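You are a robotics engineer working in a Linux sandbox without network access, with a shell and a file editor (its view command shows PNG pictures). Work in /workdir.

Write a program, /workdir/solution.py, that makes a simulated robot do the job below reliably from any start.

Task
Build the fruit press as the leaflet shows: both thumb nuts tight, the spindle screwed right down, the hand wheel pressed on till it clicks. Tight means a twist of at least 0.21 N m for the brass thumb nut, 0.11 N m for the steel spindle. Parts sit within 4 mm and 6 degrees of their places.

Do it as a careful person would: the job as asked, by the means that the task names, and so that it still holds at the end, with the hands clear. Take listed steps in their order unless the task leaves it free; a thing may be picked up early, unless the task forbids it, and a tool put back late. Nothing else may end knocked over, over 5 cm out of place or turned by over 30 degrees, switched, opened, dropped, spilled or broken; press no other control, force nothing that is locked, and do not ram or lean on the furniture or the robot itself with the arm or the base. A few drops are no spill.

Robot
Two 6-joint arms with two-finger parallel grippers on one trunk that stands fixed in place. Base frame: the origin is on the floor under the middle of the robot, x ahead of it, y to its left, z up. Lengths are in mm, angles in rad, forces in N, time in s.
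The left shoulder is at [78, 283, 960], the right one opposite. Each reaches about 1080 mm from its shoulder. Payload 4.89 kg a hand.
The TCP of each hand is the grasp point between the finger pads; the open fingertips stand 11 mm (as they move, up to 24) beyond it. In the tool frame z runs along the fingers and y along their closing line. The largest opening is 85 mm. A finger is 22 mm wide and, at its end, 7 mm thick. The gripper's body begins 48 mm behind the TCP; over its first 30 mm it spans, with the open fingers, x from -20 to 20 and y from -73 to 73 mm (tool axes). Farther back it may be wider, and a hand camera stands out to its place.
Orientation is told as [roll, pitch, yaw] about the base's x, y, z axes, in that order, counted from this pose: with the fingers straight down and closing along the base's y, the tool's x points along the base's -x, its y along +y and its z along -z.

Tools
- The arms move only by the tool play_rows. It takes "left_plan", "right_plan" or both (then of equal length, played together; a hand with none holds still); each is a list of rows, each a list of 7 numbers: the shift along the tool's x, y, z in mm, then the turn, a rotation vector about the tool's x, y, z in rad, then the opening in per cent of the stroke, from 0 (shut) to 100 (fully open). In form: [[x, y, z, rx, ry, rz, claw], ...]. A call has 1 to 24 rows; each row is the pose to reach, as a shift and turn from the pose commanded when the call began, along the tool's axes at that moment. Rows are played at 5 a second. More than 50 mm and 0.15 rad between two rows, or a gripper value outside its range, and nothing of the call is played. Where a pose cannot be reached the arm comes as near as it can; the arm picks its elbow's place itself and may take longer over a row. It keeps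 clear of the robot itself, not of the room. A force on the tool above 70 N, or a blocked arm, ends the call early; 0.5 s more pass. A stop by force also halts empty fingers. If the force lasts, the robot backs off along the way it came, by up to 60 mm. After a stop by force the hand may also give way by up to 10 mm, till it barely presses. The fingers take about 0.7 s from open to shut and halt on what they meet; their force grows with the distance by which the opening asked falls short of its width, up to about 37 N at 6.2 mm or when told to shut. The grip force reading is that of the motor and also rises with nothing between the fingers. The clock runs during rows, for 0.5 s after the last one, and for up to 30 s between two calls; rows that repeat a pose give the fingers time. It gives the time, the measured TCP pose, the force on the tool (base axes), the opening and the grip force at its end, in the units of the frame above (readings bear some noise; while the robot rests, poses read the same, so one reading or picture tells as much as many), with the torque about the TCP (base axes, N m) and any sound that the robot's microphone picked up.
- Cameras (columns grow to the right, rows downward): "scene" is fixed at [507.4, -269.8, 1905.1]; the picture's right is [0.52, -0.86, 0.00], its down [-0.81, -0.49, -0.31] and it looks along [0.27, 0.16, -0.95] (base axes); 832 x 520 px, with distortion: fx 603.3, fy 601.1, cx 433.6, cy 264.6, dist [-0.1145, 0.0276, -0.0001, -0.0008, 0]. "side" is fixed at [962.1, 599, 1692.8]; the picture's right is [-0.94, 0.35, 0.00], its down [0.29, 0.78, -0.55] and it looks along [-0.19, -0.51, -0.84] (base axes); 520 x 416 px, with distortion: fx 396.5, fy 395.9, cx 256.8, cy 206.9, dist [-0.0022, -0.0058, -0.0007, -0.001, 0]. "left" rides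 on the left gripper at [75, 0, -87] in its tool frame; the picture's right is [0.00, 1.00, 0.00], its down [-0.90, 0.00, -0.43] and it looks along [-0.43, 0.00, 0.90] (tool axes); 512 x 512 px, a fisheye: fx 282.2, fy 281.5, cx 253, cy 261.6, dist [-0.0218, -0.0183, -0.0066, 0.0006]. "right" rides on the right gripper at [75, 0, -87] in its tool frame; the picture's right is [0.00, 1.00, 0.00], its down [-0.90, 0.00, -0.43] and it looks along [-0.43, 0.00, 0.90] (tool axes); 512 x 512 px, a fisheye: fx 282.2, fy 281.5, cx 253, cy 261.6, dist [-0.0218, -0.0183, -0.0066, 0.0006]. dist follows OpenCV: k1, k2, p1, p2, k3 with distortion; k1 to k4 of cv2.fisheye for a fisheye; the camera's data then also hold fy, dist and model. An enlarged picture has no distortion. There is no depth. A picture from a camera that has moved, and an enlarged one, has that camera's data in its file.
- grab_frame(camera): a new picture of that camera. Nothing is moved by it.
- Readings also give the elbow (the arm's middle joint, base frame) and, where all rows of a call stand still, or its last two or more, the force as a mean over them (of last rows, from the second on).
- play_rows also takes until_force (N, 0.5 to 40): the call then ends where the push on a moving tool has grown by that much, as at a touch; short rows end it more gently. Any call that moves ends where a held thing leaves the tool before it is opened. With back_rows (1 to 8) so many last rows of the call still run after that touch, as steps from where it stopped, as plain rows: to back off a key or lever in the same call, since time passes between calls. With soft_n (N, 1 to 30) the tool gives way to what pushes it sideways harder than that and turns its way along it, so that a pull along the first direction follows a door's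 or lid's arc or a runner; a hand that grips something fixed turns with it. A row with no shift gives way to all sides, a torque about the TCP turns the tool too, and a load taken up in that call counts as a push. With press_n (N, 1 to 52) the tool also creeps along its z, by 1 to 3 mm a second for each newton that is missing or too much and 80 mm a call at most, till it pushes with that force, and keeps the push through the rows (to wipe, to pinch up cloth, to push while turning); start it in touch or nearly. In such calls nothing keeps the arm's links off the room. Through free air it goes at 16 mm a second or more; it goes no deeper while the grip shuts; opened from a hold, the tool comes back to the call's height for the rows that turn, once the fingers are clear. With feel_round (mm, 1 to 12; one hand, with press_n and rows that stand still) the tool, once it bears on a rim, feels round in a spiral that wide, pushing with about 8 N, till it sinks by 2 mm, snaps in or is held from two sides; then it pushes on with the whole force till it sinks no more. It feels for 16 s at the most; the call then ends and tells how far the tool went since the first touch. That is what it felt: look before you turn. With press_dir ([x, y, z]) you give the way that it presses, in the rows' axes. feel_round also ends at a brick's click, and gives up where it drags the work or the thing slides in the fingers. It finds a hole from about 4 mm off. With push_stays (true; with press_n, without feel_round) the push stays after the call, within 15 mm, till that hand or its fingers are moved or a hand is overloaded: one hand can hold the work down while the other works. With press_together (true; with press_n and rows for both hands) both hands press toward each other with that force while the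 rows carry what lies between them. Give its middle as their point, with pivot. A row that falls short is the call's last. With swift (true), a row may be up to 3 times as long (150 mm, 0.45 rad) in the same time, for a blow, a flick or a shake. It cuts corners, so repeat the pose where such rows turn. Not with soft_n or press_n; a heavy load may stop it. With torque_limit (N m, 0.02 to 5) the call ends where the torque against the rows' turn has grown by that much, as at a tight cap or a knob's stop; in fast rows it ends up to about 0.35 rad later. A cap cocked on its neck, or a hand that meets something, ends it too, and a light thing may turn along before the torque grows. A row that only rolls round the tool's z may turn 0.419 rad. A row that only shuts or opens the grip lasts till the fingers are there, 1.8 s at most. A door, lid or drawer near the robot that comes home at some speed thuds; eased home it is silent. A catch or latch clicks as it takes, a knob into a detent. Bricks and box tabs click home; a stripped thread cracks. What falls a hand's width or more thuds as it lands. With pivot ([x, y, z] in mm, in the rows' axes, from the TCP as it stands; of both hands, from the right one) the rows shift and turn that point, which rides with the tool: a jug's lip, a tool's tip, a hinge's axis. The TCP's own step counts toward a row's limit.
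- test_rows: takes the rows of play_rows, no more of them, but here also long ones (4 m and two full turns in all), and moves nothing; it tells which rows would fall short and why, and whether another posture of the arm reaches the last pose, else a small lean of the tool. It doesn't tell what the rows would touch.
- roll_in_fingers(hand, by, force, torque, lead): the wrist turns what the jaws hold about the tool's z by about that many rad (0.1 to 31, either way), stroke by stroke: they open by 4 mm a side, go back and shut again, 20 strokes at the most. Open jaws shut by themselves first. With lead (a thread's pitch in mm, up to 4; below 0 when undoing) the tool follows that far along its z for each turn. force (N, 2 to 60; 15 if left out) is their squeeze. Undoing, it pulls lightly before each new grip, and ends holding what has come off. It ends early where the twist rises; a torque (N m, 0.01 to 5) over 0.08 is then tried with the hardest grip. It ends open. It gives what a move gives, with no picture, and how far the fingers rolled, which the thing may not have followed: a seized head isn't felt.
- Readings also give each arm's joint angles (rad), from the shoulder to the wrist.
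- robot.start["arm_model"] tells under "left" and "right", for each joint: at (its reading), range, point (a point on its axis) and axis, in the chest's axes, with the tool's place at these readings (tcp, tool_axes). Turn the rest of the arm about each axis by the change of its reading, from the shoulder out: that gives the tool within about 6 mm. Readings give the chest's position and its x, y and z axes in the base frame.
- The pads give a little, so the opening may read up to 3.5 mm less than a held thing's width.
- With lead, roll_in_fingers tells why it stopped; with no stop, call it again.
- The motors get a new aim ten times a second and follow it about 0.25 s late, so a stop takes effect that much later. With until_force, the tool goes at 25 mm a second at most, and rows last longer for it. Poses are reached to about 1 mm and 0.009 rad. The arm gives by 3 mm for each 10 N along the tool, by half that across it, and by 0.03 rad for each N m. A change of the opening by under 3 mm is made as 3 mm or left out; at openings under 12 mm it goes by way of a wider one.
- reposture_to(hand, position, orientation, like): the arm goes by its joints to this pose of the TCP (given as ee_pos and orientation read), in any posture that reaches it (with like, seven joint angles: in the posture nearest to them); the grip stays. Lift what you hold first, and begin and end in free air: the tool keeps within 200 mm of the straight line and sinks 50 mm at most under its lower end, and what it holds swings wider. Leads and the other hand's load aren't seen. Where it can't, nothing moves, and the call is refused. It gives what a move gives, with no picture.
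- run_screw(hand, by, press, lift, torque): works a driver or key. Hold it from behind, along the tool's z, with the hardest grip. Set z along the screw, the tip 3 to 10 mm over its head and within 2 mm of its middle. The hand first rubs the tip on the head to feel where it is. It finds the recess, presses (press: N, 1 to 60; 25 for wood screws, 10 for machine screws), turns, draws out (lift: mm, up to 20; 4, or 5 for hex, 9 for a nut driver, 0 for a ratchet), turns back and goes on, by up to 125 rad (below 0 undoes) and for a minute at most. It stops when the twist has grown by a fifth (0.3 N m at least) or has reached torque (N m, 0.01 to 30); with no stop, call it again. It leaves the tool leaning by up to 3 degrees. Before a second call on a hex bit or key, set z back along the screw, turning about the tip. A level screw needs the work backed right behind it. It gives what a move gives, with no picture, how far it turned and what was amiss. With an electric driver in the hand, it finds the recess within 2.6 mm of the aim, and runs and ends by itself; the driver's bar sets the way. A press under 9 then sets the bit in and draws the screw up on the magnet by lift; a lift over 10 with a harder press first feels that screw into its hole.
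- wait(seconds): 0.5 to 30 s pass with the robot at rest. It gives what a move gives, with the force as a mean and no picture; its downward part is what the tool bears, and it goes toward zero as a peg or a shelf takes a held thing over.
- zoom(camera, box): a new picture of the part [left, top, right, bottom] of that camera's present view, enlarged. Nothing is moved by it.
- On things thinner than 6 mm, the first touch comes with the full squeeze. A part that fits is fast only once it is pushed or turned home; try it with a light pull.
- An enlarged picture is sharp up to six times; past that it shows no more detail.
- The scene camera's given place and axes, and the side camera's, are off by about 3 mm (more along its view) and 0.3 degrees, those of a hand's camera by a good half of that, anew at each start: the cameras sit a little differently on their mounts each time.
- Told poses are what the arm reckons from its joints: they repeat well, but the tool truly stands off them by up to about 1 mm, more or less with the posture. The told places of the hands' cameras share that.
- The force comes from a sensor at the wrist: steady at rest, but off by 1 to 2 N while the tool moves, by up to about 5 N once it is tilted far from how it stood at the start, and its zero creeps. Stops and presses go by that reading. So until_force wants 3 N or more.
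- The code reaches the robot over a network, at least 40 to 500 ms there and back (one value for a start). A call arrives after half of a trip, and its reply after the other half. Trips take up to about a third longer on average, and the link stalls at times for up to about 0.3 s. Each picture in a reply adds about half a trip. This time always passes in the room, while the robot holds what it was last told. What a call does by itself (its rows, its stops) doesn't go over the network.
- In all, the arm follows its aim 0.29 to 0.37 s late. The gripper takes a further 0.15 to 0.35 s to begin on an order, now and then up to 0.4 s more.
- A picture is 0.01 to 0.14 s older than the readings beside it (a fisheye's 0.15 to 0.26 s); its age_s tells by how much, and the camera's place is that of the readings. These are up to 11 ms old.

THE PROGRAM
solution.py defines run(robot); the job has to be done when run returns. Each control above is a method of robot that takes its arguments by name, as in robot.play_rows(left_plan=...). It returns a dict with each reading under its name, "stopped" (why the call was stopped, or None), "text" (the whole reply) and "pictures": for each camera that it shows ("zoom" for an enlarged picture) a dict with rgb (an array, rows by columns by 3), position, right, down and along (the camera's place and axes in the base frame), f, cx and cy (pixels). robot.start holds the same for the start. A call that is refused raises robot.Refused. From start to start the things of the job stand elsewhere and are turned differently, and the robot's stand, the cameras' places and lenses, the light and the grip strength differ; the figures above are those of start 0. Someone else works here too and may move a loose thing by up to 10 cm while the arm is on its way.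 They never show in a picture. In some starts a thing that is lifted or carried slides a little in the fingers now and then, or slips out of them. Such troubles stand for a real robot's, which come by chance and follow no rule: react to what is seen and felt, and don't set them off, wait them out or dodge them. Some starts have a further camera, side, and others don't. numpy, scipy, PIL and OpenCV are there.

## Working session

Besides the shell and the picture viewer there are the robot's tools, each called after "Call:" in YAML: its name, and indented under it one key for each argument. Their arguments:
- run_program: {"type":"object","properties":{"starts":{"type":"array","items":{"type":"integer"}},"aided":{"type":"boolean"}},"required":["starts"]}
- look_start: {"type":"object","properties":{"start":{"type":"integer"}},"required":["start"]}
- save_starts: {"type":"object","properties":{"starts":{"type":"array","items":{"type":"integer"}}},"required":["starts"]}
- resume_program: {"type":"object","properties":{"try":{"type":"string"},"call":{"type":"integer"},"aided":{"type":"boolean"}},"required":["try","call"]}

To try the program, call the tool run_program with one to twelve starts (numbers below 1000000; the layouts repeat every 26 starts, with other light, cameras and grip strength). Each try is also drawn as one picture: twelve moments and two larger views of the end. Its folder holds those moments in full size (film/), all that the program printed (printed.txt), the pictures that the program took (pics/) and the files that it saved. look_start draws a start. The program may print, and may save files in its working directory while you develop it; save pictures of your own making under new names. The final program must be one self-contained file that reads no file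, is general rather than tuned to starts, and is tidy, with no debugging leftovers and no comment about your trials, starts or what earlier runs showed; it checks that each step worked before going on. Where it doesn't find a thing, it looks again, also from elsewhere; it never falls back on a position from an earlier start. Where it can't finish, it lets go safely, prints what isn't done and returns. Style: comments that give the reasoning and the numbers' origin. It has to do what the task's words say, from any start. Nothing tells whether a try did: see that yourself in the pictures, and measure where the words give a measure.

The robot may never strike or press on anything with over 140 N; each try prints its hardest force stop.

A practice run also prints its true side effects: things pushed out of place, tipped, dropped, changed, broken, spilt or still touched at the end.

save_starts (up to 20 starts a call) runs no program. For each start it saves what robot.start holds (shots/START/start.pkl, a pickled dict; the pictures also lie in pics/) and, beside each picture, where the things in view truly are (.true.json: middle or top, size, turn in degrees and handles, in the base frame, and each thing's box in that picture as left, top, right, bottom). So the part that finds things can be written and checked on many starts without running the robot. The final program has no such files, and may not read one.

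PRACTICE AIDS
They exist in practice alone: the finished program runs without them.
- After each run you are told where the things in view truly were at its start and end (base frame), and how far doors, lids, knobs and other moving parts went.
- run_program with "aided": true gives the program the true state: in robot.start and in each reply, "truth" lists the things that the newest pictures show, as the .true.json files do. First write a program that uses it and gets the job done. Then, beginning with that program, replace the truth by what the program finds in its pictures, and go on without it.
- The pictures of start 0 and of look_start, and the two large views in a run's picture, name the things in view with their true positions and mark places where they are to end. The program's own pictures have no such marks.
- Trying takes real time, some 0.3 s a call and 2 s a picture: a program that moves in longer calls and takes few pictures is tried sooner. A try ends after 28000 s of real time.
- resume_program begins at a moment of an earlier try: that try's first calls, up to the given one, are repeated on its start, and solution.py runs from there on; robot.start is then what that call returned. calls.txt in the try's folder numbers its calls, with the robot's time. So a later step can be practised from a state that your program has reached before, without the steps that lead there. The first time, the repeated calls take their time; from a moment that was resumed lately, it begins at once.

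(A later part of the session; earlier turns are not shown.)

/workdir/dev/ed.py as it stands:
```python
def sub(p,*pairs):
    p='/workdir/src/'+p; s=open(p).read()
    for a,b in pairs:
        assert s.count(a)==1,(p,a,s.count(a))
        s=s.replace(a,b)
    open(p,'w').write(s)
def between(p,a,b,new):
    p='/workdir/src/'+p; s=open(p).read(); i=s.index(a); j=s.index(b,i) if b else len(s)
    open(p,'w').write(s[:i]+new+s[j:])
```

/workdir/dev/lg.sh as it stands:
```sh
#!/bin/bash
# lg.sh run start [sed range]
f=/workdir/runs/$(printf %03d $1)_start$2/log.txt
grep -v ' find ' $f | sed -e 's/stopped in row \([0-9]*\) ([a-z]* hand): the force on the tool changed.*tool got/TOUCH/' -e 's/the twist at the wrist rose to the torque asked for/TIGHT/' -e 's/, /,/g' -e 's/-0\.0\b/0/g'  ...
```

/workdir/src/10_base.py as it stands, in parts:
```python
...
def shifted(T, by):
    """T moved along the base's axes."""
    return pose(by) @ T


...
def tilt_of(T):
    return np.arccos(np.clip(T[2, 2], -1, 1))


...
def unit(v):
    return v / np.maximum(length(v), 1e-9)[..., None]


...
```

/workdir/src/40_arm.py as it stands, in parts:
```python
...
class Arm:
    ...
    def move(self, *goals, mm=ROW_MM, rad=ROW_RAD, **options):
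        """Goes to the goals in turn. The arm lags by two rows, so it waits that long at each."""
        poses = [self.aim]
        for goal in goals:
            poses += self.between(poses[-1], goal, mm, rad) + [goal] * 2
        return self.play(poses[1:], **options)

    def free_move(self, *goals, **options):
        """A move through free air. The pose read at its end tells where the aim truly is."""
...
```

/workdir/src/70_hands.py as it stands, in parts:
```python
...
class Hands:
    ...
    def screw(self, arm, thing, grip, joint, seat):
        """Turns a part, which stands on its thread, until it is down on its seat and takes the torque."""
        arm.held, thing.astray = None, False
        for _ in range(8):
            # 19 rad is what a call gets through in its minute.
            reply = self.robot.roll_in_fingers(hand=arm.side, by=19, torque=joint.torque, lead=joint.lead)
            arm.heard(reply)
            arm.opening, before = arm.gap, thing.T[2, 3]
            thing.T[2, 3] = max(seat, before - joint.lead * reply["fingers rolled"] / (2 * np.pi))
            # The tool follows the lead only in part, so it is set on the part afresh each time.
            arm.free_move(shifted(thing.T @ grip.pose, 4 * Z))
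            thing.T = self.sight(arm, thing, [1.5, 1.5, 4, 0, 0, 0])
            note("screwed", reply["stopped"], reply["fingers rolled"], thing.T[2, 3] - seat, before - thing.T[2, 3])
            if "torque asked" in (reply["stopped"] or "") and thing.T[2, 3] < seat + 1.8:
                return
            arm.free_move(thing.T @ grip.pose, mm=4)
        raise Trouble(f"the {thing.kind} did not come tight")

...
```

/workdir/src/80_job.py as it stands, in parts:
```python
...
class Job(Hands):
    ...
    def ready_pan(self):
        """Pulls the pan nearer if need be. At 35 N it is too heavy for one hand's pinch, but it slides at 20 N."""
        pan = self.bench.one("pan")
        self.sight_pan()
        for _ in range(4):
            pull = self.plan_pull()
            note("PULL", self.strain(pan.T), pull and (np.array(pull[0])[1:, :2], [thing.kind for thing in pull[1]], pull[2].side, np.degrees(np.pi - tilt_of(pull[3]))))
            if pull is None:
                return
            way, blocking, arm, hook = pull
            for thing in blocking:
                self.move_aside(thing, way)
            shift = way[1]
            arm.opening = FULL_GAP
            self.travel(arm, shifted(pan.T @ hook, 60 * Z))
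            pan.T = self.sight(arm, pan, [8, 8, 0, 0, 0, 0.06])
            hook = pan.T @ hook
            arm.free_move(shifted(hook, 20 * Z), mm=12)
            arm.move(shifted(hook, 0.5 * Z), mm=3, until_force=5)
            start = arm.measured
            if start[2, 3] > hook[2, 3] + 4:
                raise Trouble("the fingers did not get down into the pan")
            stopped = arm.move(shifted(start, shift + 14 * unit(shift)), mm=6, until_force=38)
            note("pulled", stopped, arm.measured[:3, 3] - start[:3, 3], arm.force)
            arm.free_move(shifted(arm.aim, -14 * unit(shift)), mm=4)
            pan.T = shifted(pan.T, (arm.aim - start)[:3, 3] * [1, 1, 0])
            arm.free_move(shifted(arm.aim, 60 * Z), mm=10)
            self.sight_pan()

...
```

Call:
run_program:
  starts: [2,15]
  aided: true

```text
start 2: the program ran to its end; ended at 1229 s after 348 calls; force stops 0; side effects: none; picture: runs/018_start2/film.png
truly, at the start (base frame, mm): green press pan middle [798.0, -56.0, 839.0], turned -97.0 degrees; slotted basket ring middle [872.0, -257.0, 748.0], turned -84.0 degrees; oak stave middle [706.0, 277.0, 795.0], turned 21.0 degrees; oak stave middle [721.0, 238.0, 795.0], turned 21.0 degrees; oak stave middle [736.0, 199.0, 795.0], turned 21.0 degrees; oak stave middle [751.0, 160.0, 795.0], turned 21.0 degrees; oak stave middle [837.0, 246.0, 795.0], turned 15.0 degrees; oak stave middle [848.0, 205.0, 795.0], turned 15.0 degrees; oak stave middle [858.0, 164.0, 795.0], turned 15.0 degrees; oak stave middle [869.0, 124.0, 795.0], turned 15.0 degrees; steel top hoop middle [853.0, -476.0, 747.0], turned 9.0 degrees; press plate middle [707.0, -236.0, 792.0], turned -91.0 degrees; green cross bar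 middle [598.0, 77.0, 750.0], turned 88.0 degrees; brass thumb nut middle [623.0, -291.0, 747.0], turned -75.0 degrees; brass thumb nut middle [630.0, -158.0, 747.0], turned -69.0 degrees; steel spindle middle [698.0, -362.0, 779.0], turned -72.0 degrees
truly, at the end (base frame, mm): green press pan middle [798.0, -56.0, 839.0], turned -97.0 degrees; slotted basket ring middle [809.0, -58.0, 784.0], turned -52.0 degrees; oak stave middle [770.0, -89.0, 826.0], turned -52.0 degrees; oak stave middle [760.0, -53.0, 826.0], turned -97.0 degrees; oak stave middle [779.0, -18.0, 826.0], turned 38.0 degrees; oak stave middle [840.0, -97.0, 826.0], turned 38.0 degrees; oak stave middle [816.0, -9.0, 826.0], turned -7.0 degrees; oak stave middle [849.0, -28.0, 826.0], turned -52.0 degrees; oak stave middle [859.0, -65.0, 826.0], turned 83.0 degrees; oak stave middle [803.0, -108.0, 826.0], turned -7.0 degrees; steel top hoop middle [810.0, -58.0, 870.0], turned 63.0 degrees; press plate middle [810.0, -58.0, 834.0], turned -68.0 degrees; green cross bar middle [810.0, -58.0, 915.0], turned 83.0 degrees; brass thumb nut middle [820.0, 27.0, 930.0], turned -78.0 degrees; brass thumb nut middle [799.0, -142.0, 930.0], turned -102.0 degrees; steel spindle middle [810.0, -58.0, 921.0], turned -31.0 degrees

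start 15: the program ran to its end; ended at 1652 s after 493 calls; force stops 0; side effects: none; picture: runs/018_start15/film.png
truly, at the start (base frame, mm): green press pan middle [1064.0, 63.0, 839.0], turned 92.0 degrees; slotted basket ring middle [964.0, -204.0, 748.0], turned -87.0 degrees; oak stave middle [744.0, 206.0, 795.0], turned -1.0 degrees; oak stave middle [743.0, 164.0, 795.0], turned -1.0 degrees; oak stave middle [743.0, 122.0, 795.0], turned -1.0 degrees; oak stave middle [742.0, 80.0, 795.0], turned -1.0 degrees; oak stave middle [950.0, 357.0, 795.0], turned -7.0 degrees; oak stave middle [945.0, 315.0, 795.0], turned -7.0 degrees; oak stave middle [940.0, 273.0, 795.0], turned -7.0 degrees; oak stave middle [935.0, 232.0, 795.0], turned -7.0 degrees; steel top hoop middle [928.0, -348.0, 747.0], turned -179.0 degrees; press plate middle [817.0, -54.0, 792.0], turned -102.0 degrees; green cross bar middle [907.0, 67.0, 750.0], turned 87.0 degrees; brass thumb nut middle [719.0, -306.0, 747.0], turned -30.0 degrees; brass thumb nut middle [725.0, -154.0, 747.0], turned 130.0 degrees; steel spindle middle [808.0, -164.0, 753.0], turned -108.0 degrees
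truly, at the end (base frame, mm): green press pan middle [808.0, -64.0, 839.0], turned 93.0 degrees; slotted basket ring middle [798.0, -64.0, 784.0], turned -87.0 degrees; oak stave middle [801.0, -114.0, 826.0], turned 3.0 degrees; oak stave middle [836.0, -98.0, 826.0], turned 48.0 degrees; oak stave middle [848.0, -62.0, 826.0], turned 93.0 degrees; oak stave middle [831.0, -27.0, 826.0], turned -42.0 degrees; oak stave middle [795.0, -15.0, 826.0], turned -177.0 degrees; oak stave middle [761.0, -31.0, 826.0], turned 48.0 degrees; oak stave middle [748.0, -68.0, 826.0], turned -87.0 degrees; oak stave middle [765.0, -101.0, 826.0], turned -42.0 degrees; steel top hoop middle [799.0, -66.0, 870.0], turned -115.0 degrees; press plate middle [799.0, -65.0, 834.0], turned -99.0 degrees; green cross bar middle [798.0, -64.0, 915.0], turned 93.0 degrees; brass thumb nut middle [792.0, 21.0, 930.0], turned -39.0 degrees; brass thumb nut middle [803.0, -149.0, 930.0], turned 106.0 degrees; steel spindle middle [798.0, -64.0, 921.0], turned -31.0 degrees
```

```bash
cd /workdir; cat runs/018_start2/printed.txt runs/018_start15/printed.txt; dev/lg.sh 18 2 | grep -v -e cost | cut -c1-150
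```

```text
#12 spindle in block 0.70
#14 see 1 pan 0.65 [810.7,-59.3,740.1,0,0,-97.4] d [1.2,0.6,0.1,0,0,-0.2] 
#14 PULL 2.00 None
#14 PLAN ring right 0.00 18
#17 see 2 ring 0.75 [873,-258.5,740.6,0,0,50.6] d [0.7,0,0.6,0,0,-0.1] 
#20 gripped 18.00 [-0.5,0.1,0.7]
#24 see 3 ring 0.80 [810.6,-59.8,801.3,-0.4,0,82.4] d [-0.1,-0.5,0.2,-0.1,-0.2,-0.1] 
#25 see 4 pan 0.79 [810.2,-59.1,740,0,0,-97] d [-0.5,0.2,0,0,0,0.4] 
#27 lowered None -0.28 [-0.8,-1.3,3.1] 18.00
#31 see 5 ring 0.71 [810.3,-58.9,776,0,-0.1,82.9] d [0.2,0.1,0,0.1,-0.1,-0.1] 
#31 PLAN stave left -0.26 30
#36 see 6 stave 0.82 [870.2,123.7,748,0,0,14.5] d [0.2,2.7,0,0,0,0.1] 
#39 gripped 30.00 [-0.7,0.3,0.6]
#43 see 7 stave 0.82 [803.1,-108.6,807.9,0,0.6,-7.1] d [-0.5,-0.4,0.3,-0.1,0.4,0] 
#44 see 8 ring 0.64 [810.4,-58.3,776.5,0,0,83.1] d [0.2,0.8,0.5,0,0,0.2] 
#46 lowered None 0.37 [-1.9,0.5,3.8] 30.00
#50 see 9 stave 0.91 [804.4,-108.1,779.4,-0.1,-0.1,-6.7] d [0,-0.2,0.4,-0.1,-0.1,0.2] 
#50 PLAN stave right 0.26 8
#55 see 10 stave 0.90 [752.2,159.1,748,0,0,21.2] d [-0.9,1.9,0,0,0,0.1] 
#58 gripped 8.10 [-0.2,-0.2,0.6]
#62 see 11 stave 0.87 [842.1,-98.1,807.1,-0.4,-0.3,37.9] d [0.8,0,0.4,-0.2,-0.4,-0.2] 
#63 see 12 ring 0.68 [810.6,-59,776,0,0,82.9] d [0.2,-0.7,0,0,0,-0.2] 
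#65 lowered None -0.02 [-1.4,-1.3,3.2] 8.10
#69 see 13 stave 0.87 [841.2,-98.2,779.4,-0.2,-0.1,37.9] d [-0.1,0.3,0.4,-0.1,-0.2,-0.1] 
#69 PLAN stave right 0.52 8
#72 see 14 stave 0.89 [859.3,163.7,748,0,0,14.3] d [-0.2,2,0,0,0,-0.1] 
#75 gripped 8.10 [0,-0.4,0.3]
#79 see 15 stave 0.86 [859.3,-65.1,806.3,0.1,0.2,82.5] d [-0.2,-0.2,-0.3,0.1,0,-0.2] 
#80 see 16 ring 0.77 [810.2,-58.7,775.7,0,0,82.9] d [-0.4,0.3,-0.3,0,0,0] 
#82 lowered None 0.15 [-2.6,-1.7,1.6] 8.10
#86 see 17 stave 0.91 [860.4,-65.2,779,0.1,-0.3,83] d [0.5,-0.3,0,0.3,-0.1,0] 
#86 PLAN stave left 0.26 8
#90 see 18 stave 0.92 [848.6,205,748,0,0,14.6] d [-0.5,2.7,0,0,0,0.1] 
#93 gripped 8.10 [0.9,-0.6,-0.4]
#97 see 19 stave 0.81 [849.8,-27.3,807.3,0,0,-51.8] d [-0.4,0.1,-0.1,0,0.2,0] 
#98 see 20 ring 0.82 [810.3,-58.1,776.1,0,0,83.1] d [0.1,0.6,0.1,0,0,0.2] 
#100 lowered None 0.21 [-0.9,0.1,2.2] 8.10
#104 see 21 stave 0.87 [849.4,-27.6,779.5,0.1,0.2,-52] d [-0.3,-0.4,0.5,0.1,0.1,-0.1] 
#104 PLAN stave left 0.79 8
#107 see 22 stave 0.87 [837.5,245.6,748,0,0,14.6] d [-1.1,2.6,0,0,0,0.1] 
#110 gripped 8.10 [2.4,-2.1,-2.4]
#115 see 23 stave 0.86 [816.7,-8.9,807.4,-0.2,-0.1,-6.8] d [0,-0.5,0.3,-0.2,0,0] 
#116 see 24 ring 0.66 [810.2,-58.6,775.8,0,0,83] d [-0.1,-0.5,-0.2,0,0,-0.1] 
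#118 lowered None 0.25 [1.1,-1.5,1.5] 8.10
#122 see 25 stave 0.89 [816.2,-9.3,779.4,0,-0.1,-7.3] d [-0.1,-0.3,0.4,0,0,-0.2] 
#122 PLAN stave left 0.00 8
#124 see 26 stave 0.76 [737,198.9,748,0,0,21.3] d [-0.9,2.4,0,0,0,0.2] 
#127 gripped 8.10 [-0.1,0.3,0.2]
#131 see 27 stave 0.94 [778.3,-20,807.6,-0.2,0.3,38] d [-0.8,-0.9,0.8,-0.2,0.2,0.1] 
#132 see 28 ring 0.85 [810.5,-58.7,776.2,0,0,82.9] d [0.3,-0.1,0.2,0,0,-0.1] 
#134 lowered None -0.07 [-0.2,0.3,3.2] 8.10
#138 see 29 stave 0.83 [779.6,-19,779.5,-0.2,0.1,37.9] d [-0.2,0.2,0.5,-0.2,0,0] 
#138 PLAN stave left 0.00 8
#140 see 30 stave 0.75 [721.6,238.1,748,0,0,21.3] d [-1.2,2.5,0,0,0,0.2] 
#143 gripped 8.10 [-0.2,-0.1,0.1]
#148 see 31 stave 0.92 [761.6,-52.1,807.1,0,0.5,-96.9] d [-0.3,0.2,0.3,0.1,0.1,0] 
#149 see 32 ring 0.84 [810.3,-58.3,775.8,0,0,82.8] d [-0.2,0.4,-0.2,0,0,-0.1] 
#151 lowered None -0.00 [-0.5,-0.2,4.3] 8.10
#155 see 33 stave 0.77 [761.2,-52.3,779.4,0,0.2,-97.2] d [0.5,-0.3,0.4,0.2,0.1,-0.1] 
#155 PLAN stave left 0.00 8
#157 see 34 stave 0.78 [706.4,277.2,748,0,0,21.4] d [-1.3,2.4,0,0,0,0.2] 
#160 gripped 8.10 [0,0.2,0.1]
#164 see 35 stave 0.89 [769.3,-87.9,806.7,0.2,0.5,-52.2] d [-0.8,0.7,-0.1,0.2,0.3,0.1] 
#165 see 36 ring 0.84 [810.3,-58.5,776.1,0,0,82.8] d [0,-0.3,0.1,0,0,0] 
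#167 lowered TOUCH 11.56 [-0.5,0.3,0.4] 8.10
#171 see 37 stave 0.93 [770.5,-89.3,806.9,0.2,-0.2,-51.7] d [0.3,-0.4,-0.2,-0.1,-0.1,0] 
#172 see 38 ring 0.84 [810.1,-58.5,776,0,0,82.9] d [-0.2,0,0,0,0,0] 
#174 lowered None 0.20 [-0.4,0,3.3] 8.10
#178 see 39 stave 0.85 [770.9,-89,779.4,-0.1,0,-52.2] d [0.2,0.2,0.4,-0.1,0.1,-0.1] 
#182 see 40 pan 0.67 [810.6,-59.1,739.9,0,0,-97.4] d [0.5,-0.6,-0.1,0,0,-0.3] 
#183 see 41 stave 0.82 [804.4,-108.6,779.7,0,0,-7] d [0.3,0,0.7,0,0,0.4] 
#184 see 42 stave 0.91 [841.4,-98.5,779.6,-0.1,-0.1,37.6] d [0.3,0.2,0.6,-0.1,-0.1,0] 
#185 see 43 stave 0.84 [860.6,-66.2,779.7,-0.1,0,82.7] d [0.5,-0.6,0.7,0,-0.1,0.1] 
#186 see 44 stave 0.74 [850.8,-29.4,779.4,-0.4,-0.2,127.6] d [0.6,-0.8,0.4,0,-0.3,0] 
#187 see 45 stave 0.93 [817.6,-10.2,779.6,-0.4,-0.1,172.4] d [0.6,-0.7,0.6,0,-0.3,-0.2] 
#188 see 46 stave 0.77 [780.5,-19.5,779.5,0.2,-0.2,-142.4] d [0.4,-0.1,0.5,-0.1,-0.2,0] 
#189 see 47 stave 0.86 [761.7,-53.5,779.4,0.2,-0.2,-97.3] d [0.7,-0.8,0.4,0,-0.2,0.1] 
#190 see 48 stave 0.86 [771.5,-89.5,779.6,0,-0.1,-52.3] d [0.5,0.1,0.6,0,-0.1,0.1] 
#190 PLAN hoop right 0.00 19
#193 see 49 hoop 0.74 [854.7,-477.2,739.8,0,0,-15] d [1.2,-1.7,-0.2,0,0,0] 
#196 gripped 19.20 [-0.7,-0.3,0.9]
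#201 see 50 hoop 0.91 [809.9,-58.3,891.3,0.3,-0.1,37.6] d [0,0.6,-0.8,0.3,0.2,0.1] 
#202 see 51 ring 0.76 [810.6,-59.2,776.7,0,0,82.7] d [0.1,-0.1,0.7,0,0,0.1] 
#204 lowered None -0.44 [-0.7,0,1.9] 19.20
#208 see 52 hoop 0.86 [811.1,-59.1,862.8,0,0.3,37.7] d [0.5,0.2,-0.2,-0.1,0.2,0] 
#208 PLAN plate right 0.00 18
#210 see 53 plate 0.69 [708.9,-237.1,740,0,0,0] d [0,-0.1,0,0,0,0] 
#213 gripped 18.00 [0.2,-0.6,2]
#216 see 54 plate 0.79 [811.4,-59.6,891.6,-0.4,-0.5,22.5] d [0.3,-0.4,-0.4,-0.2,-0.5,0] 
#217 see 55 hoop 0.85 [811.7,-59,863,0,0,37.7] d [1,0.3,0,0,0,0] 
#221 lowered None 0.01 [-1.7,-0.5,3.7] 18.00
#225 see 56 plate 0.77 [811.6,-58.9,782.2,-0.1,-0.3,22.7] d [-0.1,0,0.2,0,-0.3,0] 
#225 PLAN bar right 0.00 28
#228 see 57 bar 0.75 [598.9,75.8,740.1,0,0,88.3] d [-0.9,1.4,0.1,0,0,-0.1] 
#231 gripped 27.90 [-0.8,0.4,0.9]
#234 see 58 bar 0.73 [786.3,-56.2,954.5,0.1,-0.2,82.8] d [0.1,-0.1,-0.1,0,0,-0.1] 
#235 see 59 pan 0.58 [810.5,-58.8,740,0,0,-97.6] d [-1.1,0.2,0,0,0,-0.3] 
#238 lowered None 0.18 [-0.1,0.7,2.6] 27.90
#242 see 60 bar 0.77 [810.7,-58.7,905.2,0,0,82.3] d [0.2,0,0.2,0,0,-0.1] 
#242 PLAN nut right 0.00 29
#245 see 61 nut 0.81 [631,-159.1,740,0,0,15] d [-0.9,-0.4,0,0,0,0] 
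#248 gripped 28.80 [0.4,0.1,1.9]
#251 see 62 nut 0.90 [799.4,-143.8,970.2,-0.6,-0.1,7.4] d [0.2,0.1,-0.2,-0.4,-0.2,0] 
#252 see 63 pan 0.77 [810.7,-59,740,0,0,-97.6] d [0.1,-0.3,0,0,0,0] 
#254 lowered None -0.44 [-1.5,-0.9,1.9] 28.80
#259 see 64 nut 0.86 [799.5,-143.1,926.6,0,0,7.4] d [0.1,-0.1,0.4,0,0,0] 
#259 screwed None 18.33 3.60 3.95
#264 see 65 nut 0.84 [799.3,-143,923.4,0,0,7.4] d [-0.3,0,0.4,0,0,0] 
#264 screwed None 18.33 0.36 3.24
#268 see 66 nut 0.83 [799.4,-143,922.9,0,0,7.4] d [0.2,0,-0.1,0,0,0] 
#268 screwed TIGHT 1.40 -0.06 0.43
#270 PLAN nut left 0.00 29
#275 see 67 nut 0.81 [623.6,-291.4,740,0,0,-45] d [-1,0.4,0,0,0,0] 
#278 gripped 28.80 [-0.3,-0.1,0.4]
#281 see 68 nut 0.94 [822,25.6,971.1,0.1,-0.5,-22.6] d [-0.3,0.1,0.1,-0.1,-0.2,0] 
#282 see 69 pan 0.66 [809.9,-58,740,0,0,-97.6] d [-0.8,1.1,0,0,0,0] 
#284 lowered None -0.90 [0.5,0,2.9] 28.80
#289 see 70 nut 0.83 [820.7,26.7,927,0,0,-22.6] d [-0.5,0.4,1.3,0,0,0] 
#289 screwed None 18.33 4.03 3.06
#294 see 71 nut 0.83 [820.7,26.6,923.3,0,0,-22.6] d [0,-0.1,0.3,0,0,0] 
#294 screwed None 18.33 0.32 3.72
#298 see 72 nut 0.84 [820.8,26.5,922.8,0,0,-22.6] d [0.1,-0.1,-0.2,0,0,0] 
#298 screwed TIGHT 1.40 -0.17 0.48
#300 PLAN spindle right 0.00 26
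#303 see 73 spindle 0.84 [699.3,-362.6,746,0,0,-11.9] d [-0.2,-0.3,0,0,0,0] 
#306 gripped 25.50 [0.3,-0.1,2.1]
#309 see 74 spindle 0.87 [810.4,-57.9,949.5,0.2,0.4,22.4] d [-0.3,0.1,-0.2,0,0.2,0] 
#310 see 75 bar 0.72 [810.7,-59.1,905,0,0,82.4] d [0.8,-1.1,0,0,0,0] 
#313 lowered None -1.77 [1.7,4,0.5] 25.50
#318 see 76 spindle 0.93 [810.5,-58.5,893.2,0,0,22.4] d [-0.1,0,3.8,0,0,0] 
#318 screwed None 18.50 5.23 5.00
#323 see 77 spindle 0.91 [810.2,-58.4,888.4,0,0,22.4] d [-0.3,0.1,0.4,0,0,0] 
#323 screwed None 18.50 0.38 4.85
#327 see 78 spindle 0.91 [810.4,-58.4,888.3,0,0,22.4] d [0.1,0,0.1,0,0,0] 
#327 screwed TIGHT 0.51 0.28 0.09
#329 PLAN wheel right 0.00 25
#332 see 79 wheel 0.89 [687.3,-544.1,739.7,0,0,-30] d [0.4,-0.7,-0.3,0,0,0] 
#335 gripped 24.90 [0.2,-0.1,1.6]
#339 see 80 wheel 0.89 [810.3,-60.4,978.3,-0.4,0.4,22.4] d [-0.6,-0.2,0.2,-0.1,0.3,0] 
#340 see 81 bar 0.73 [811,-58.6,905,0,0,82.4] d [0.3,0.5,0,0,0,0] 
#342 lowered None 0.29 [0.2,-0.4,4.3] 24.90
#344 pressed [810.7,-58.6,942.2,0,-0.6,22.3] [-5.2,-4.7,36.1] snap
```

View /workdir/runs/018_start15/film.png

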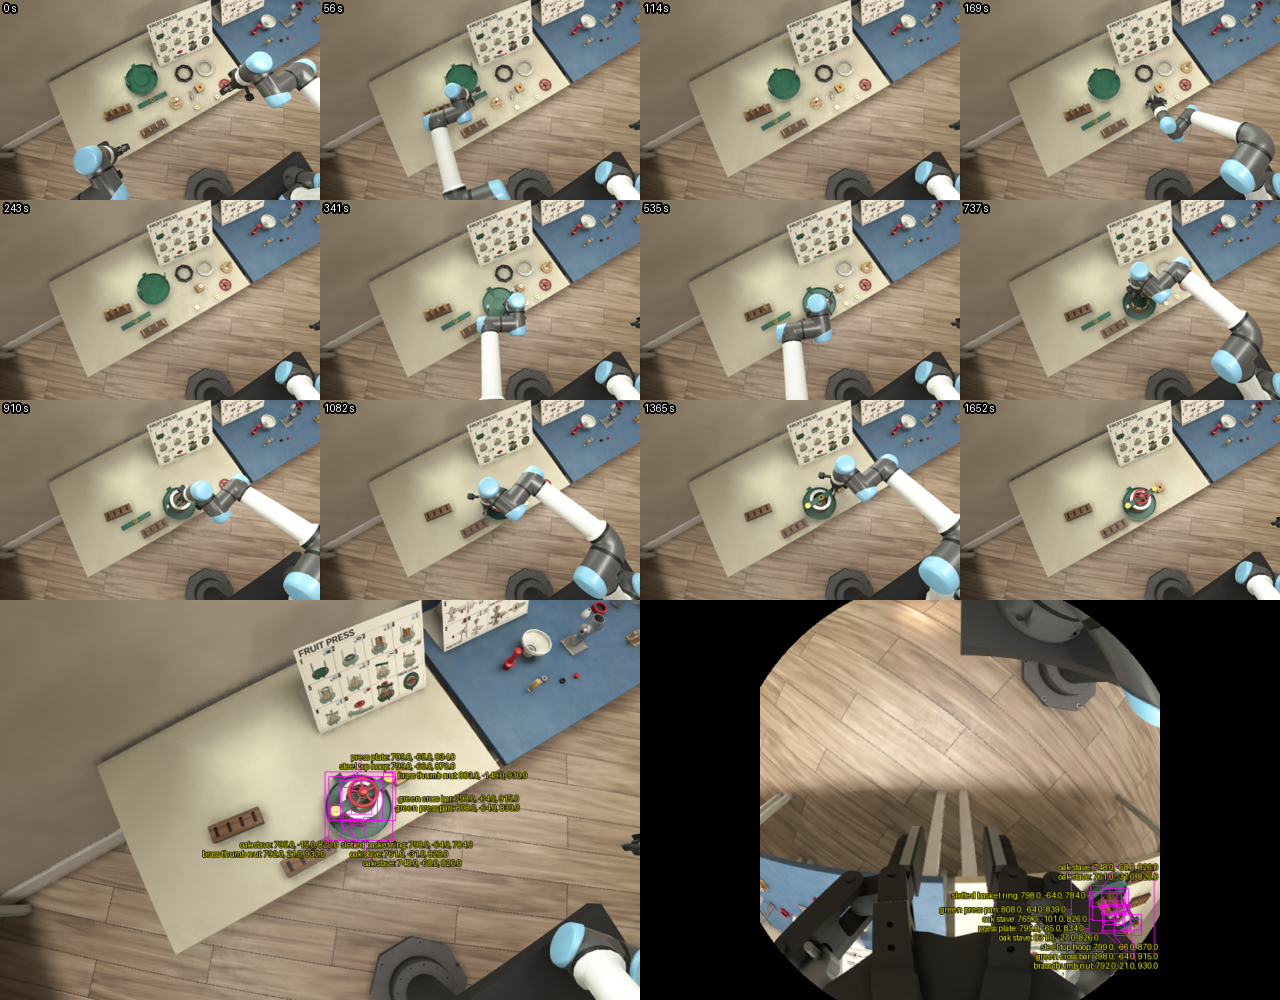

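```bash
cd /workdir; for r in 016_start1 016_start2 016_start3 016_start4 018_start2 018_start15; do echo $r; ls -l --time-style=full-iso runs/$r | awk '{print $7,$9}' | sort | sed -n '2p;$p'; ls runs/$r/pics | wc -l; done; head -20 runs/018_start2/calls.txt; cat runs/018_start2/texts.txt | cut -c1-400 | head; dev/lg.sh 18 15 | grep -v -e cost -e 'see.*stave' -e 'see.*ring' -e gripped| cut -c1-150
```

```text
016_start1
00:00:00.000000000 calls.txt
08:10:40.913889142 film
156
016_start2
00:00:00.000000000 calls.txt
08:08:21.233884037 film
74
016_start3
00:00:00.000000000 calls.txt
08:31:05.745933909 film
184
016_start4
00:00:00.000000000 calls.txt
08:36:05.285944857 film
312
018_start2
00:00:00.000000000 calls.txt
09:58:50.670126337 film
190
018_start15
00:00:00.000000000 calls.txt
10:10:31.478151951 film
242
1 3.0 s play_rows
2 3.2 s zoom
3 3.6 s zoom
4 7.9 s play_rows
5 8.1 s zoom
6 8.5 s zoom
7 9.1 s zoom
8 9.5 s zoom
9 9.9 s zoom
10 10.3 s zoom
11 10.7 s zoom
12 11.1 s zoom
13 27.7 s play_rows
14 27.9 s zoom
15 33.6 s play_rows
16 36.3 s play_rows
17 36.5 s zoom
18 39.3 s play_rows
19 41.7 s play_rows
20 43.6 s play_rows
#256 roll_in_fingers {'hand': 'right', 'by': 19, 'torque': 0.28, 'lead': 1.5} clock: 655.1 | fingers rolled: 18.326 | strokes: 7
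#261 roll_in_fingers {'hand': 'right', 'by': 19, 'torque': 0.28, 'lead': 1.5} clock: 729.5 | fingers rolled: 18.326 | strokes: 7
#266 roll_in_fingers {'hand': 'right', 'by': 19, 'torque': 0.28, 'lead': 1.5} clock: 754.0 | fingers rolled: 1.396 | strokes: 3 | stopped: the twist at the wrist rose to the torque asked for
#286 roll_in_fingers {'hand': 'left', 'by': 19, 'torque': 0.28, 'lead': 1.5} clock: 867.3 | fingers rolled: 18.326 | strokes: 7
#291 roll_in_fingers {'hand': 'left', 'by': 19, 'torque': 0.28, 'lead': 1.5} clock: 941.5 | fingers rolled: 18.326 | strokes: 7
#296 roll_in_fingers {'hand': 'left', 'by': 19, 'torque': 0.28, 'lead': 1.5} clock: 965.8 | fingers rolled: 1.396 | strokes: 3 | stopped: the twist at the wrist rose to the torque asked for
#315 roll_in_fingers {'hand': 'right', 'by': 19, 'torque': 0.16, 'lead': 3.0} clock: 1074.7 | fingers rolled: 18.5 | strokes: 7
#320 roll_in_fingers {'hand': 'right', 'by': 19, 'torque': 0.16, 'lead': 3.0} clock: 1150.5 | fingers rolled: 18.5 | strokes: 7
#325 roll_in_fingers {'hand': 'right', 'by': 19, 'torque': 0.16, 'lead': 3.0} clock: 1173.2 | fingers rolled: 0.506 | strokes: 2 | stopped: the twist at the wrist rose to the torque asked for
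#344 play_rows {'press_n': 36} clock: 1217.3 | heard: snap
#15 spindle in block 0.17
#18 see 1 pan 0.65 [1053.1,63,740.1,0,0,91.4] d [-5.3,-0.5,0.1,0,0,-0.4] 
#18 PULL 304.76 (array([[ -45.,   0.],
       [-240.,-135.]]),['bar'],'left',np.float64(29.999999999999993))
#18 PLAN aside bar left -0.26 28 [839,219.6,740,0,0,-89.9]
#21 see 2 bar 0.85 [907.8,66.9,740.8,0,0,87.7] d [1.1,0.3,0.8,0,0,0.1] 
#29 see 3 bar 0.78 [838.7,219.4,756.6,0.1,0.3,-90.2] d [-0.2,0.2,0.4,0.2,0.1,-0.1] 
#31 lowered None -0.36 [0.2,0.4,1.2] 28.20
#35 see 4 bar 0.81 [839.3,220.4,740,0,0.2,-89.5] d [0.3,0.7,0,0.1,0.1,0.4] 
#38 see 5 pan 0.61 [1053.1,63,740,0,0,91.6] d [0,0.1,0,0,0,0.2] 
#41 pulled None [-50.8,1.8,9.6] [25.8,0.9,12.4]
#45 see 6 pan 0.68 [1017.4,63.9,739.8,0,0,91.7] d [9,0.7,-0.2,0,0,0.1] 
#45 PULL 240.28 (array([[-195.,-120.]]),['plate','spindle'],'right',np.float64(29.999999999999993))
#45 PLAN aside plate right 0.00 18 [859.9,-480.3,740,0,0,-14.9]
#49 see 7 plate 0.69 [817.2,-54.5,740,0,0,15] d [1.2,0.3,0,0,0,0] 
#56 see 8 plate 0.78 [859.8,-479.8,756.9,-0.1,0.3,-15] d [-0.7,0.3,-0.3,0.1,0.2,0] 
#58 lowered None 0.43 [0,0.6,1.8] 17.90
#62 see 9 plate 0.76 [859.4,-481.1,740.1,-0.1,0.1,-14.9] d [-0.5,-0.8,0.1,-0.1,0.2,0] 
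#62 PLAN aside spindle right -0.79 26 [824.8,-236.3,746,0,0,-74.8]
#65 see 10 spindle 0.81 [839.4,-174.3,752.9,-14.1,-89.2,-14.1] d [-1.1,-4.9,0,0,0,-2.4]  TILT90
#73 see 11 spindle 0.90 [824.9,-235.9,789.1,-0.1,0.3,-74.7] d [0,0,-0.5,0,0.1,0] 
#74 see 12 block 0.64 [825.1,-236,740,0,0,0.2] d [0.3,0.4,0,0,0,0] 
#76 lowered None 0.39 [-1.1,2.2,4.8] 25.60
#80 see 13 spindle 0.92 [825.1,-236.3,746.1,0,0.1,-74.8] d [0,-0.4,0.1,0,0.1,0] 
#84 see 14 pan 0.67 [1018.7,62.9,740,0,0,91.6] d [1.3,-1,0,0,0,-0.2] 
#87 pulled TOUCH [-65.5,-40.7,9.8] [1.2,-0.4,0.8]
#94 see 15 pan 0.83 [959.3,28.4,740.2,0,0,91.6] d [-5.5,-1.1,0.2,0,0,0.1] 
#94 PULL 189.04 (array([[-135., -90.]]),[],'right',np.float64(10.000000000000014))
#100 see 16 pan 0.79 [961,27.3,740,0,0,92] d [1.6,-1.1,0,0,0,0.3] 
#104 pulled None [-140.7,-93.1,6] [18.7,14,8.8]
#108 see 17 pan 0.82 [834.4,-55.2,739.8,0,0,92.1] d [8.4,7.3,-0.2,0,0,0.2] 
#108 PULL 7.00 (array([[-45.,-15.]]),['nut'],'left',np.float64(0))
#108 PLAN aside nut right 0.00 29 [719.6,-220.5,740,0,0,0.1]
#111 see 18 nut 0.84 [725.4,-154.5,740,0,0,15] d [1.5,-0.1,0,0,0,0] 
#118 see 19 nut 0.93 [720.3,-220.6,756.3,-0.6,-0.3,0.1] d [0.4,-0.1,0.1,-0.5,0,0] 
#120 lowered None -0.07 [0,0.5,3.1] 28.80
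#124 see 20 nut 0.84 [719.3,-220.7,740.2,-0.2,-0.1,0.1] d [-0.3,-0.1,0.2,-0.2,-0.1,0] 
#129 see 21 pan 0.78 [834,-53.6,740,0,0,91.8] d [-0.3,1.5,0,0,0,-0.3] 
#132 pulled None [-50.3,-16.2,4.5] [18.6,6.1,4.1]
#138 see 22 pan 0.80 [798.4,-65.6,740.2,0,0,93.4] d [9.3,3.3,0.2,0,0,1.6] 
#138 PLAN ring right 0.00 18
#149 see 25 pan 0.77 [799,-64.8,740,0,0,93.2] d [0.6,0.7,0,0,0,-0.2] 
#151 lowered None 0.10 [-0.6,0.3,2.8] 17.90
#155 PLAN stave left 0.00 30
#171 lowered None 0.27 [-0.3,0.2,3] 30.10
#175 PLAN stave left 0.26 8
#189 lowered None -0.22 [-0.7,0.3,1.8] 8.00
#193 PLAN stave left 0.26 8
#206 lowered None 0.59 [0.6,0.4,3.2] 8.00
#210 PLAN stave left 0.26 8
#223 lowered TOUCH 10.87 [0.2,1,0.9] 8.00
#230 lowered TOUCH 10.45 [0.6,0.7,0.3] 8.00
#233 lowered TOUCH 10.45 [0.8,0.6,0.1] 8.00
#236 lowered TOUCH 11.15 [0.5,0.1,1] 8.00
#239 lowered None 0.15 [1.4,0.2,2.5] 8.00
#243 PLAN stave left 0.79 8
#255 lowered None 0.42 [1.8,0.3,5] 8.00
#259 PLAN stave right 0.26 8
#274 lowered None 0.69 [0.3,-0.4,3.4] 8.00
#278 PLAN stave right 0.00 8
#292 lowered None 0.30 [0.5,-0.2,3.1] 8.00
#296 STRAIGHTEN 0.05
#300 touch TOUCH -1.36 [1.2,-0.3,0.2] [4.14,-0.04,0.09]
#304 PLAN stave right 0.00 8
#317 lowered None -0.57 [0.6,0.4,2.4] 8.00
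#323 see 63 pan 0.75 [798,-65.4,740,0,0,93.4] d [-0.4,-1.1,0,0,0,0.3] 
#331 PLAN hoop right 0.00 19
#334 see 72 hoop 0.75 [928.6,-348.1,738.8,0,0,165] d [0,0.3,-1.2,0,0,0] 
#341 see 73 hoop 0.78 [798.2,-65.8,894,0.2,0.4,-131.8] d [0.2,0,0.3,0.3,0,0] 
#344 lowered None -0.66 [0.7,0.6,-0.9] 19.20
#348 see 75 hoop 0.75 [799.7,-65.3,862.2,0,-0.3,-131.9] d [0.8,-0.1,-0.8,-0.2,-0.1,0] 
#348 PLAN plate right 0.26 18
#351 see 76 plate 0.81 [859.3,-481,740,0,0,-14.9] d [-0.6,-0.7,0,0,0,0] 
#359 see 77 plate 0.86 [799.6,-65.5,891.9,0,0.1,18] d [0.1,0.2,0.2,0.1,0,0] 
#360 see 78 hoop 0.85 [799.8,-66.2,863,0,0,-131.9] d [0.9,-1,0,0,0,0] 
#364 lowered None 0.39 [1.3,1.2,2] 17.90
#368 see 79 plate 0.85 [799.4,-65.5,782.2,-0.1,0.1,18.1] d [-0.3,0.7,0.2,-0.2,0.1,0] 
#368 PLAN bar left -0.26 28
#373 see 80 bar 0.84 [839.6,220.6,740.1,0,0,-89.5] d [0.6,1,0.1,0,0,0.4] 
#380 see 81 bar 0.71 [773.2,-67.1,955.5,0.1,0.2,93] d [0.1,0,0.1,0,0,0.2] 
#381 see 82 pan 0.70 [798.3,-63.9,740,0,0,93.1] d [-1.4,2.3,0,0,0,0.1] 
#384 lowered None -0.11 [0.2,-0.3,2] 28.20
#388 see 83 bar 0.80 [798.8,-63.5,905,0.2,-0.1,93.1] d [0.5,0.4,0,0.2,0.1,0] 
#388 PLAN nut right 0.00 29
#393 see 84 nut 0.82 [719.5,-306.2,740,0,0,0] d [1,0.1,0,0,0,0] 
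#399 see 85 nut 0.92 [793,21,971.9,0.5,0.1,18.2] d [0.6,0.2,-0.1,0.3,0.1,0] 
#400 see 86 pan 0.62 [797.9,-64.9,740,0,0,93.1] d [-0.4,-1,0,0,0,0] 
#402 lowered None -0.50 [-0.6,2.8,1.9] 28.80
#407 see 87 nut 0.86 [793.4,20.6,927.1,0,0,18.1] d [0.1,0.1,0.9,0,0,0] 
#407 screwed None 18.33 4.06 3.44
#412 see 88 nut 0.79 [793.1,20.4,923.4,0,0,18.1] d [-0.2,-0.1,0.4,0,0,0] 
#412 screwed None 18.33 0.41 3.65
#416 see 89 nut 0.84 [793.2,20.4,923.3,0,0,18.1] d [0.1,0,0.2,0,0,0] 
#416 screwed TIGHT 1.36 0.26 0.15
#418 PLAN nut right 0.00 29
#421 see 90 nut 0.84 [719.1,-220.9,740,0,0,0.1] d [-0.4,-0.3,0,0,0,0] 
#427 see 91 nut 0.88 [801.7,-150,971.5,-0.3,-0.2,18] d [-0.4,-0.1,0.5,-0.2,-0.4,0] 
#428 see 92 pan 0.63 [798.7,-64.7,740,0,0,93.1] d [0.8,0.2,0,0,0,0] 
#430 lowered None -0.90 [-0.1,1.1,0.6] 28.80
#435 see 93 nut 0.84 [803.4,-149.6,927.2,0,0,18.1] d [-0.1,-0.2,1.6,0,0,0] 
#435 screwed None 18.50 4.25 2.85
#440 see 94 nut 0.80 [803.3,-149.7,923.5,0,0,18.1] d [-0.1,-0.2,0.5,0,0,0] 
#440 screwed None 18.50 0.51 3.74
#444 see 95 nut 0.81 [803.2,-149.5,923,0,0,18.1] d [-0.2,0.2,-0.2,0,0,0] 
#444 screwed TIGHT 1.06 0.03 0.48
#446 PLAN spindle right 0.00 26
#448 see 96 spindle 0.83 [825.2,-236.2,746,0,0,-29.8] d [0.1,-0.2,0,0,0,0] 
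#454 see 97 spindle 0.85 [799,-65.7,949.9,-0.7,-0.1,18.2] d [0.1,-0.4,0,-0.6,0,0] 
#455 see 98 bar 0.71 [798.7,-65.3,905,0,0,93.1] d [0.1,-0.6,0,0,0,0] 
#458 lowered None -1.37 [1.5,2.3,-1.6] 25.60
#463 see 99 spindle 0.82 [798.5,-64.6,894,0,0,18.1] d [-0.1,0,4.1,0,0,0] 
#463 screwed None 18.33 6.00 4.63
#468 see 100 spindle 0.82 [798.1,-64.7,889.4,0,0,18.1] d [-0.4,-0.1,1.4,0,0,0] 
#468 screwed None 18.33 1.42 4.58
#472 see 101 spindle 0.84 [798.5,-64.6,888.8,0,0,18.1] d [0.4,0.1,-0.3,0,0,0] 
#472 screwed TIGHT 0.66 0.76 0.66
#474 PLAN wheel right 0.00 25
#477 see 102 wheel 0.81 [762.1,-403,740.4,0,0,-15] d [0.2,0.8,0.4,0,0,0] 
#484 see 103 wheel 0.80 [799.5,-65.3,979.3,-0.4,0.3,18] d [0.3,0.1,0.3,-0.2,0.3,0] 
#485 see 104 bar 0.83 [798.4,-64.9,905,0,0,92.9] d [-0.3,0.5,0,0,0,-0.2] 
#487 lowered None 0.36 [0.5,0.2,2.6] 25.00
#489 pressed [798.9,-64.4,942.5,0.1,-0.8,18] [-4.3,-2.3,34.1] snap
```

```bash
cd /workdir; for r in runs/008* runs/009* runs/015* runs/016* runs/017*; do echo -n "$r "; stat -c %y $r | cut -c12-19; done | tr '\n' ';'; ls /tmp/bash_jobs.*/ -lt --time-style=full-iso | awk '{print substr($7,1,8)}' | tr '\n' ' ' | cut -c1-900; tail -n1 runs/016*/calls.txt
```

```text
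runs/008_start14 06:05:58;runs/008_start15 06:05:28;runs/008_start3 06:05:11;runs/008_start5 06:05:13;runs/008_start7 06:05:59;runs/008_start9 06:05:13;runs/009_start0 06:26:22;runs/009_start1 06:26:21;runs/009_start10 06:26:16;runs/009_start11 06:27:03;runs/009_start12 06:27:06;runs/009_start13 06:27:08;runs/009_start16 06:25:25;runs/009_start17 06:26:16;runs/009_start2 06:27:02;runs/009_start4 06:25:34;runs/009_start6 06:25:19;runs/009_start8 06:25:28;runs/015_start0 07:54:56;runs/016_start1 08:10:40;runs/016_start2 08:08:21;runs/016_start3 08:31:05;runs/016_start4 08:36:05;runs/017_start2 08:45:20; 10:11:15 
==> runs/016_start1/calls.txt <==
211 400.0 s play_rows

==> runs/016_start2/calls.txt <==
144 282.6 s play_rows

==> runs/016_start3/calls.txt <==
333 1108.9 s play_rows

==> runs/016_start4/calls.txt <==
464 1342.2 s play_rows
```

```bash
cd /workdir; python3 - <<'E'
exec(open('dev/ed.py').read())
sub('80_job.py',('for _ in range(4):\n            pull =','for _ in range(7):\n            pull ='),
('''            stopped = arm.move(shifted(start, shift + 14 * unit(shift)), mm=6, until_force=38)''',
'''            # The fingers go 14 mm to meet the rim, and the arm gives by 6 more.
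            stopped = arm.move(shifted(start, shift + 20 * unit(shift)), mm=6, until_force=40)'''),
('arm.free_move(shifted(arm.aim, -14 * unit(shift)), mm=4)','arm.free_move(shifted(arm.aim, -20 * unit(shift)), mm=4)'),
("(np.array(pull[0])[1:, :2], [thing.kind for thing in pull[1]], pull[2].side, np.degrees(np.pi - tilt_of(pull[3])))","(np.array(pull[0])[1:, :2].tolist(), [thing.kind for thing in pull[1]], pull[2].side, int(np.degrees(np.pi - tilt_of(pull[3]))))"))
sub('70_hands.py',('[1.5, 1.5, 4, 0, 0, 0]','[1.5, 1.5, 6, 0, 0, 0]'))
E
python3 dev/build.py dbg.py
```

```text
(no output)
```

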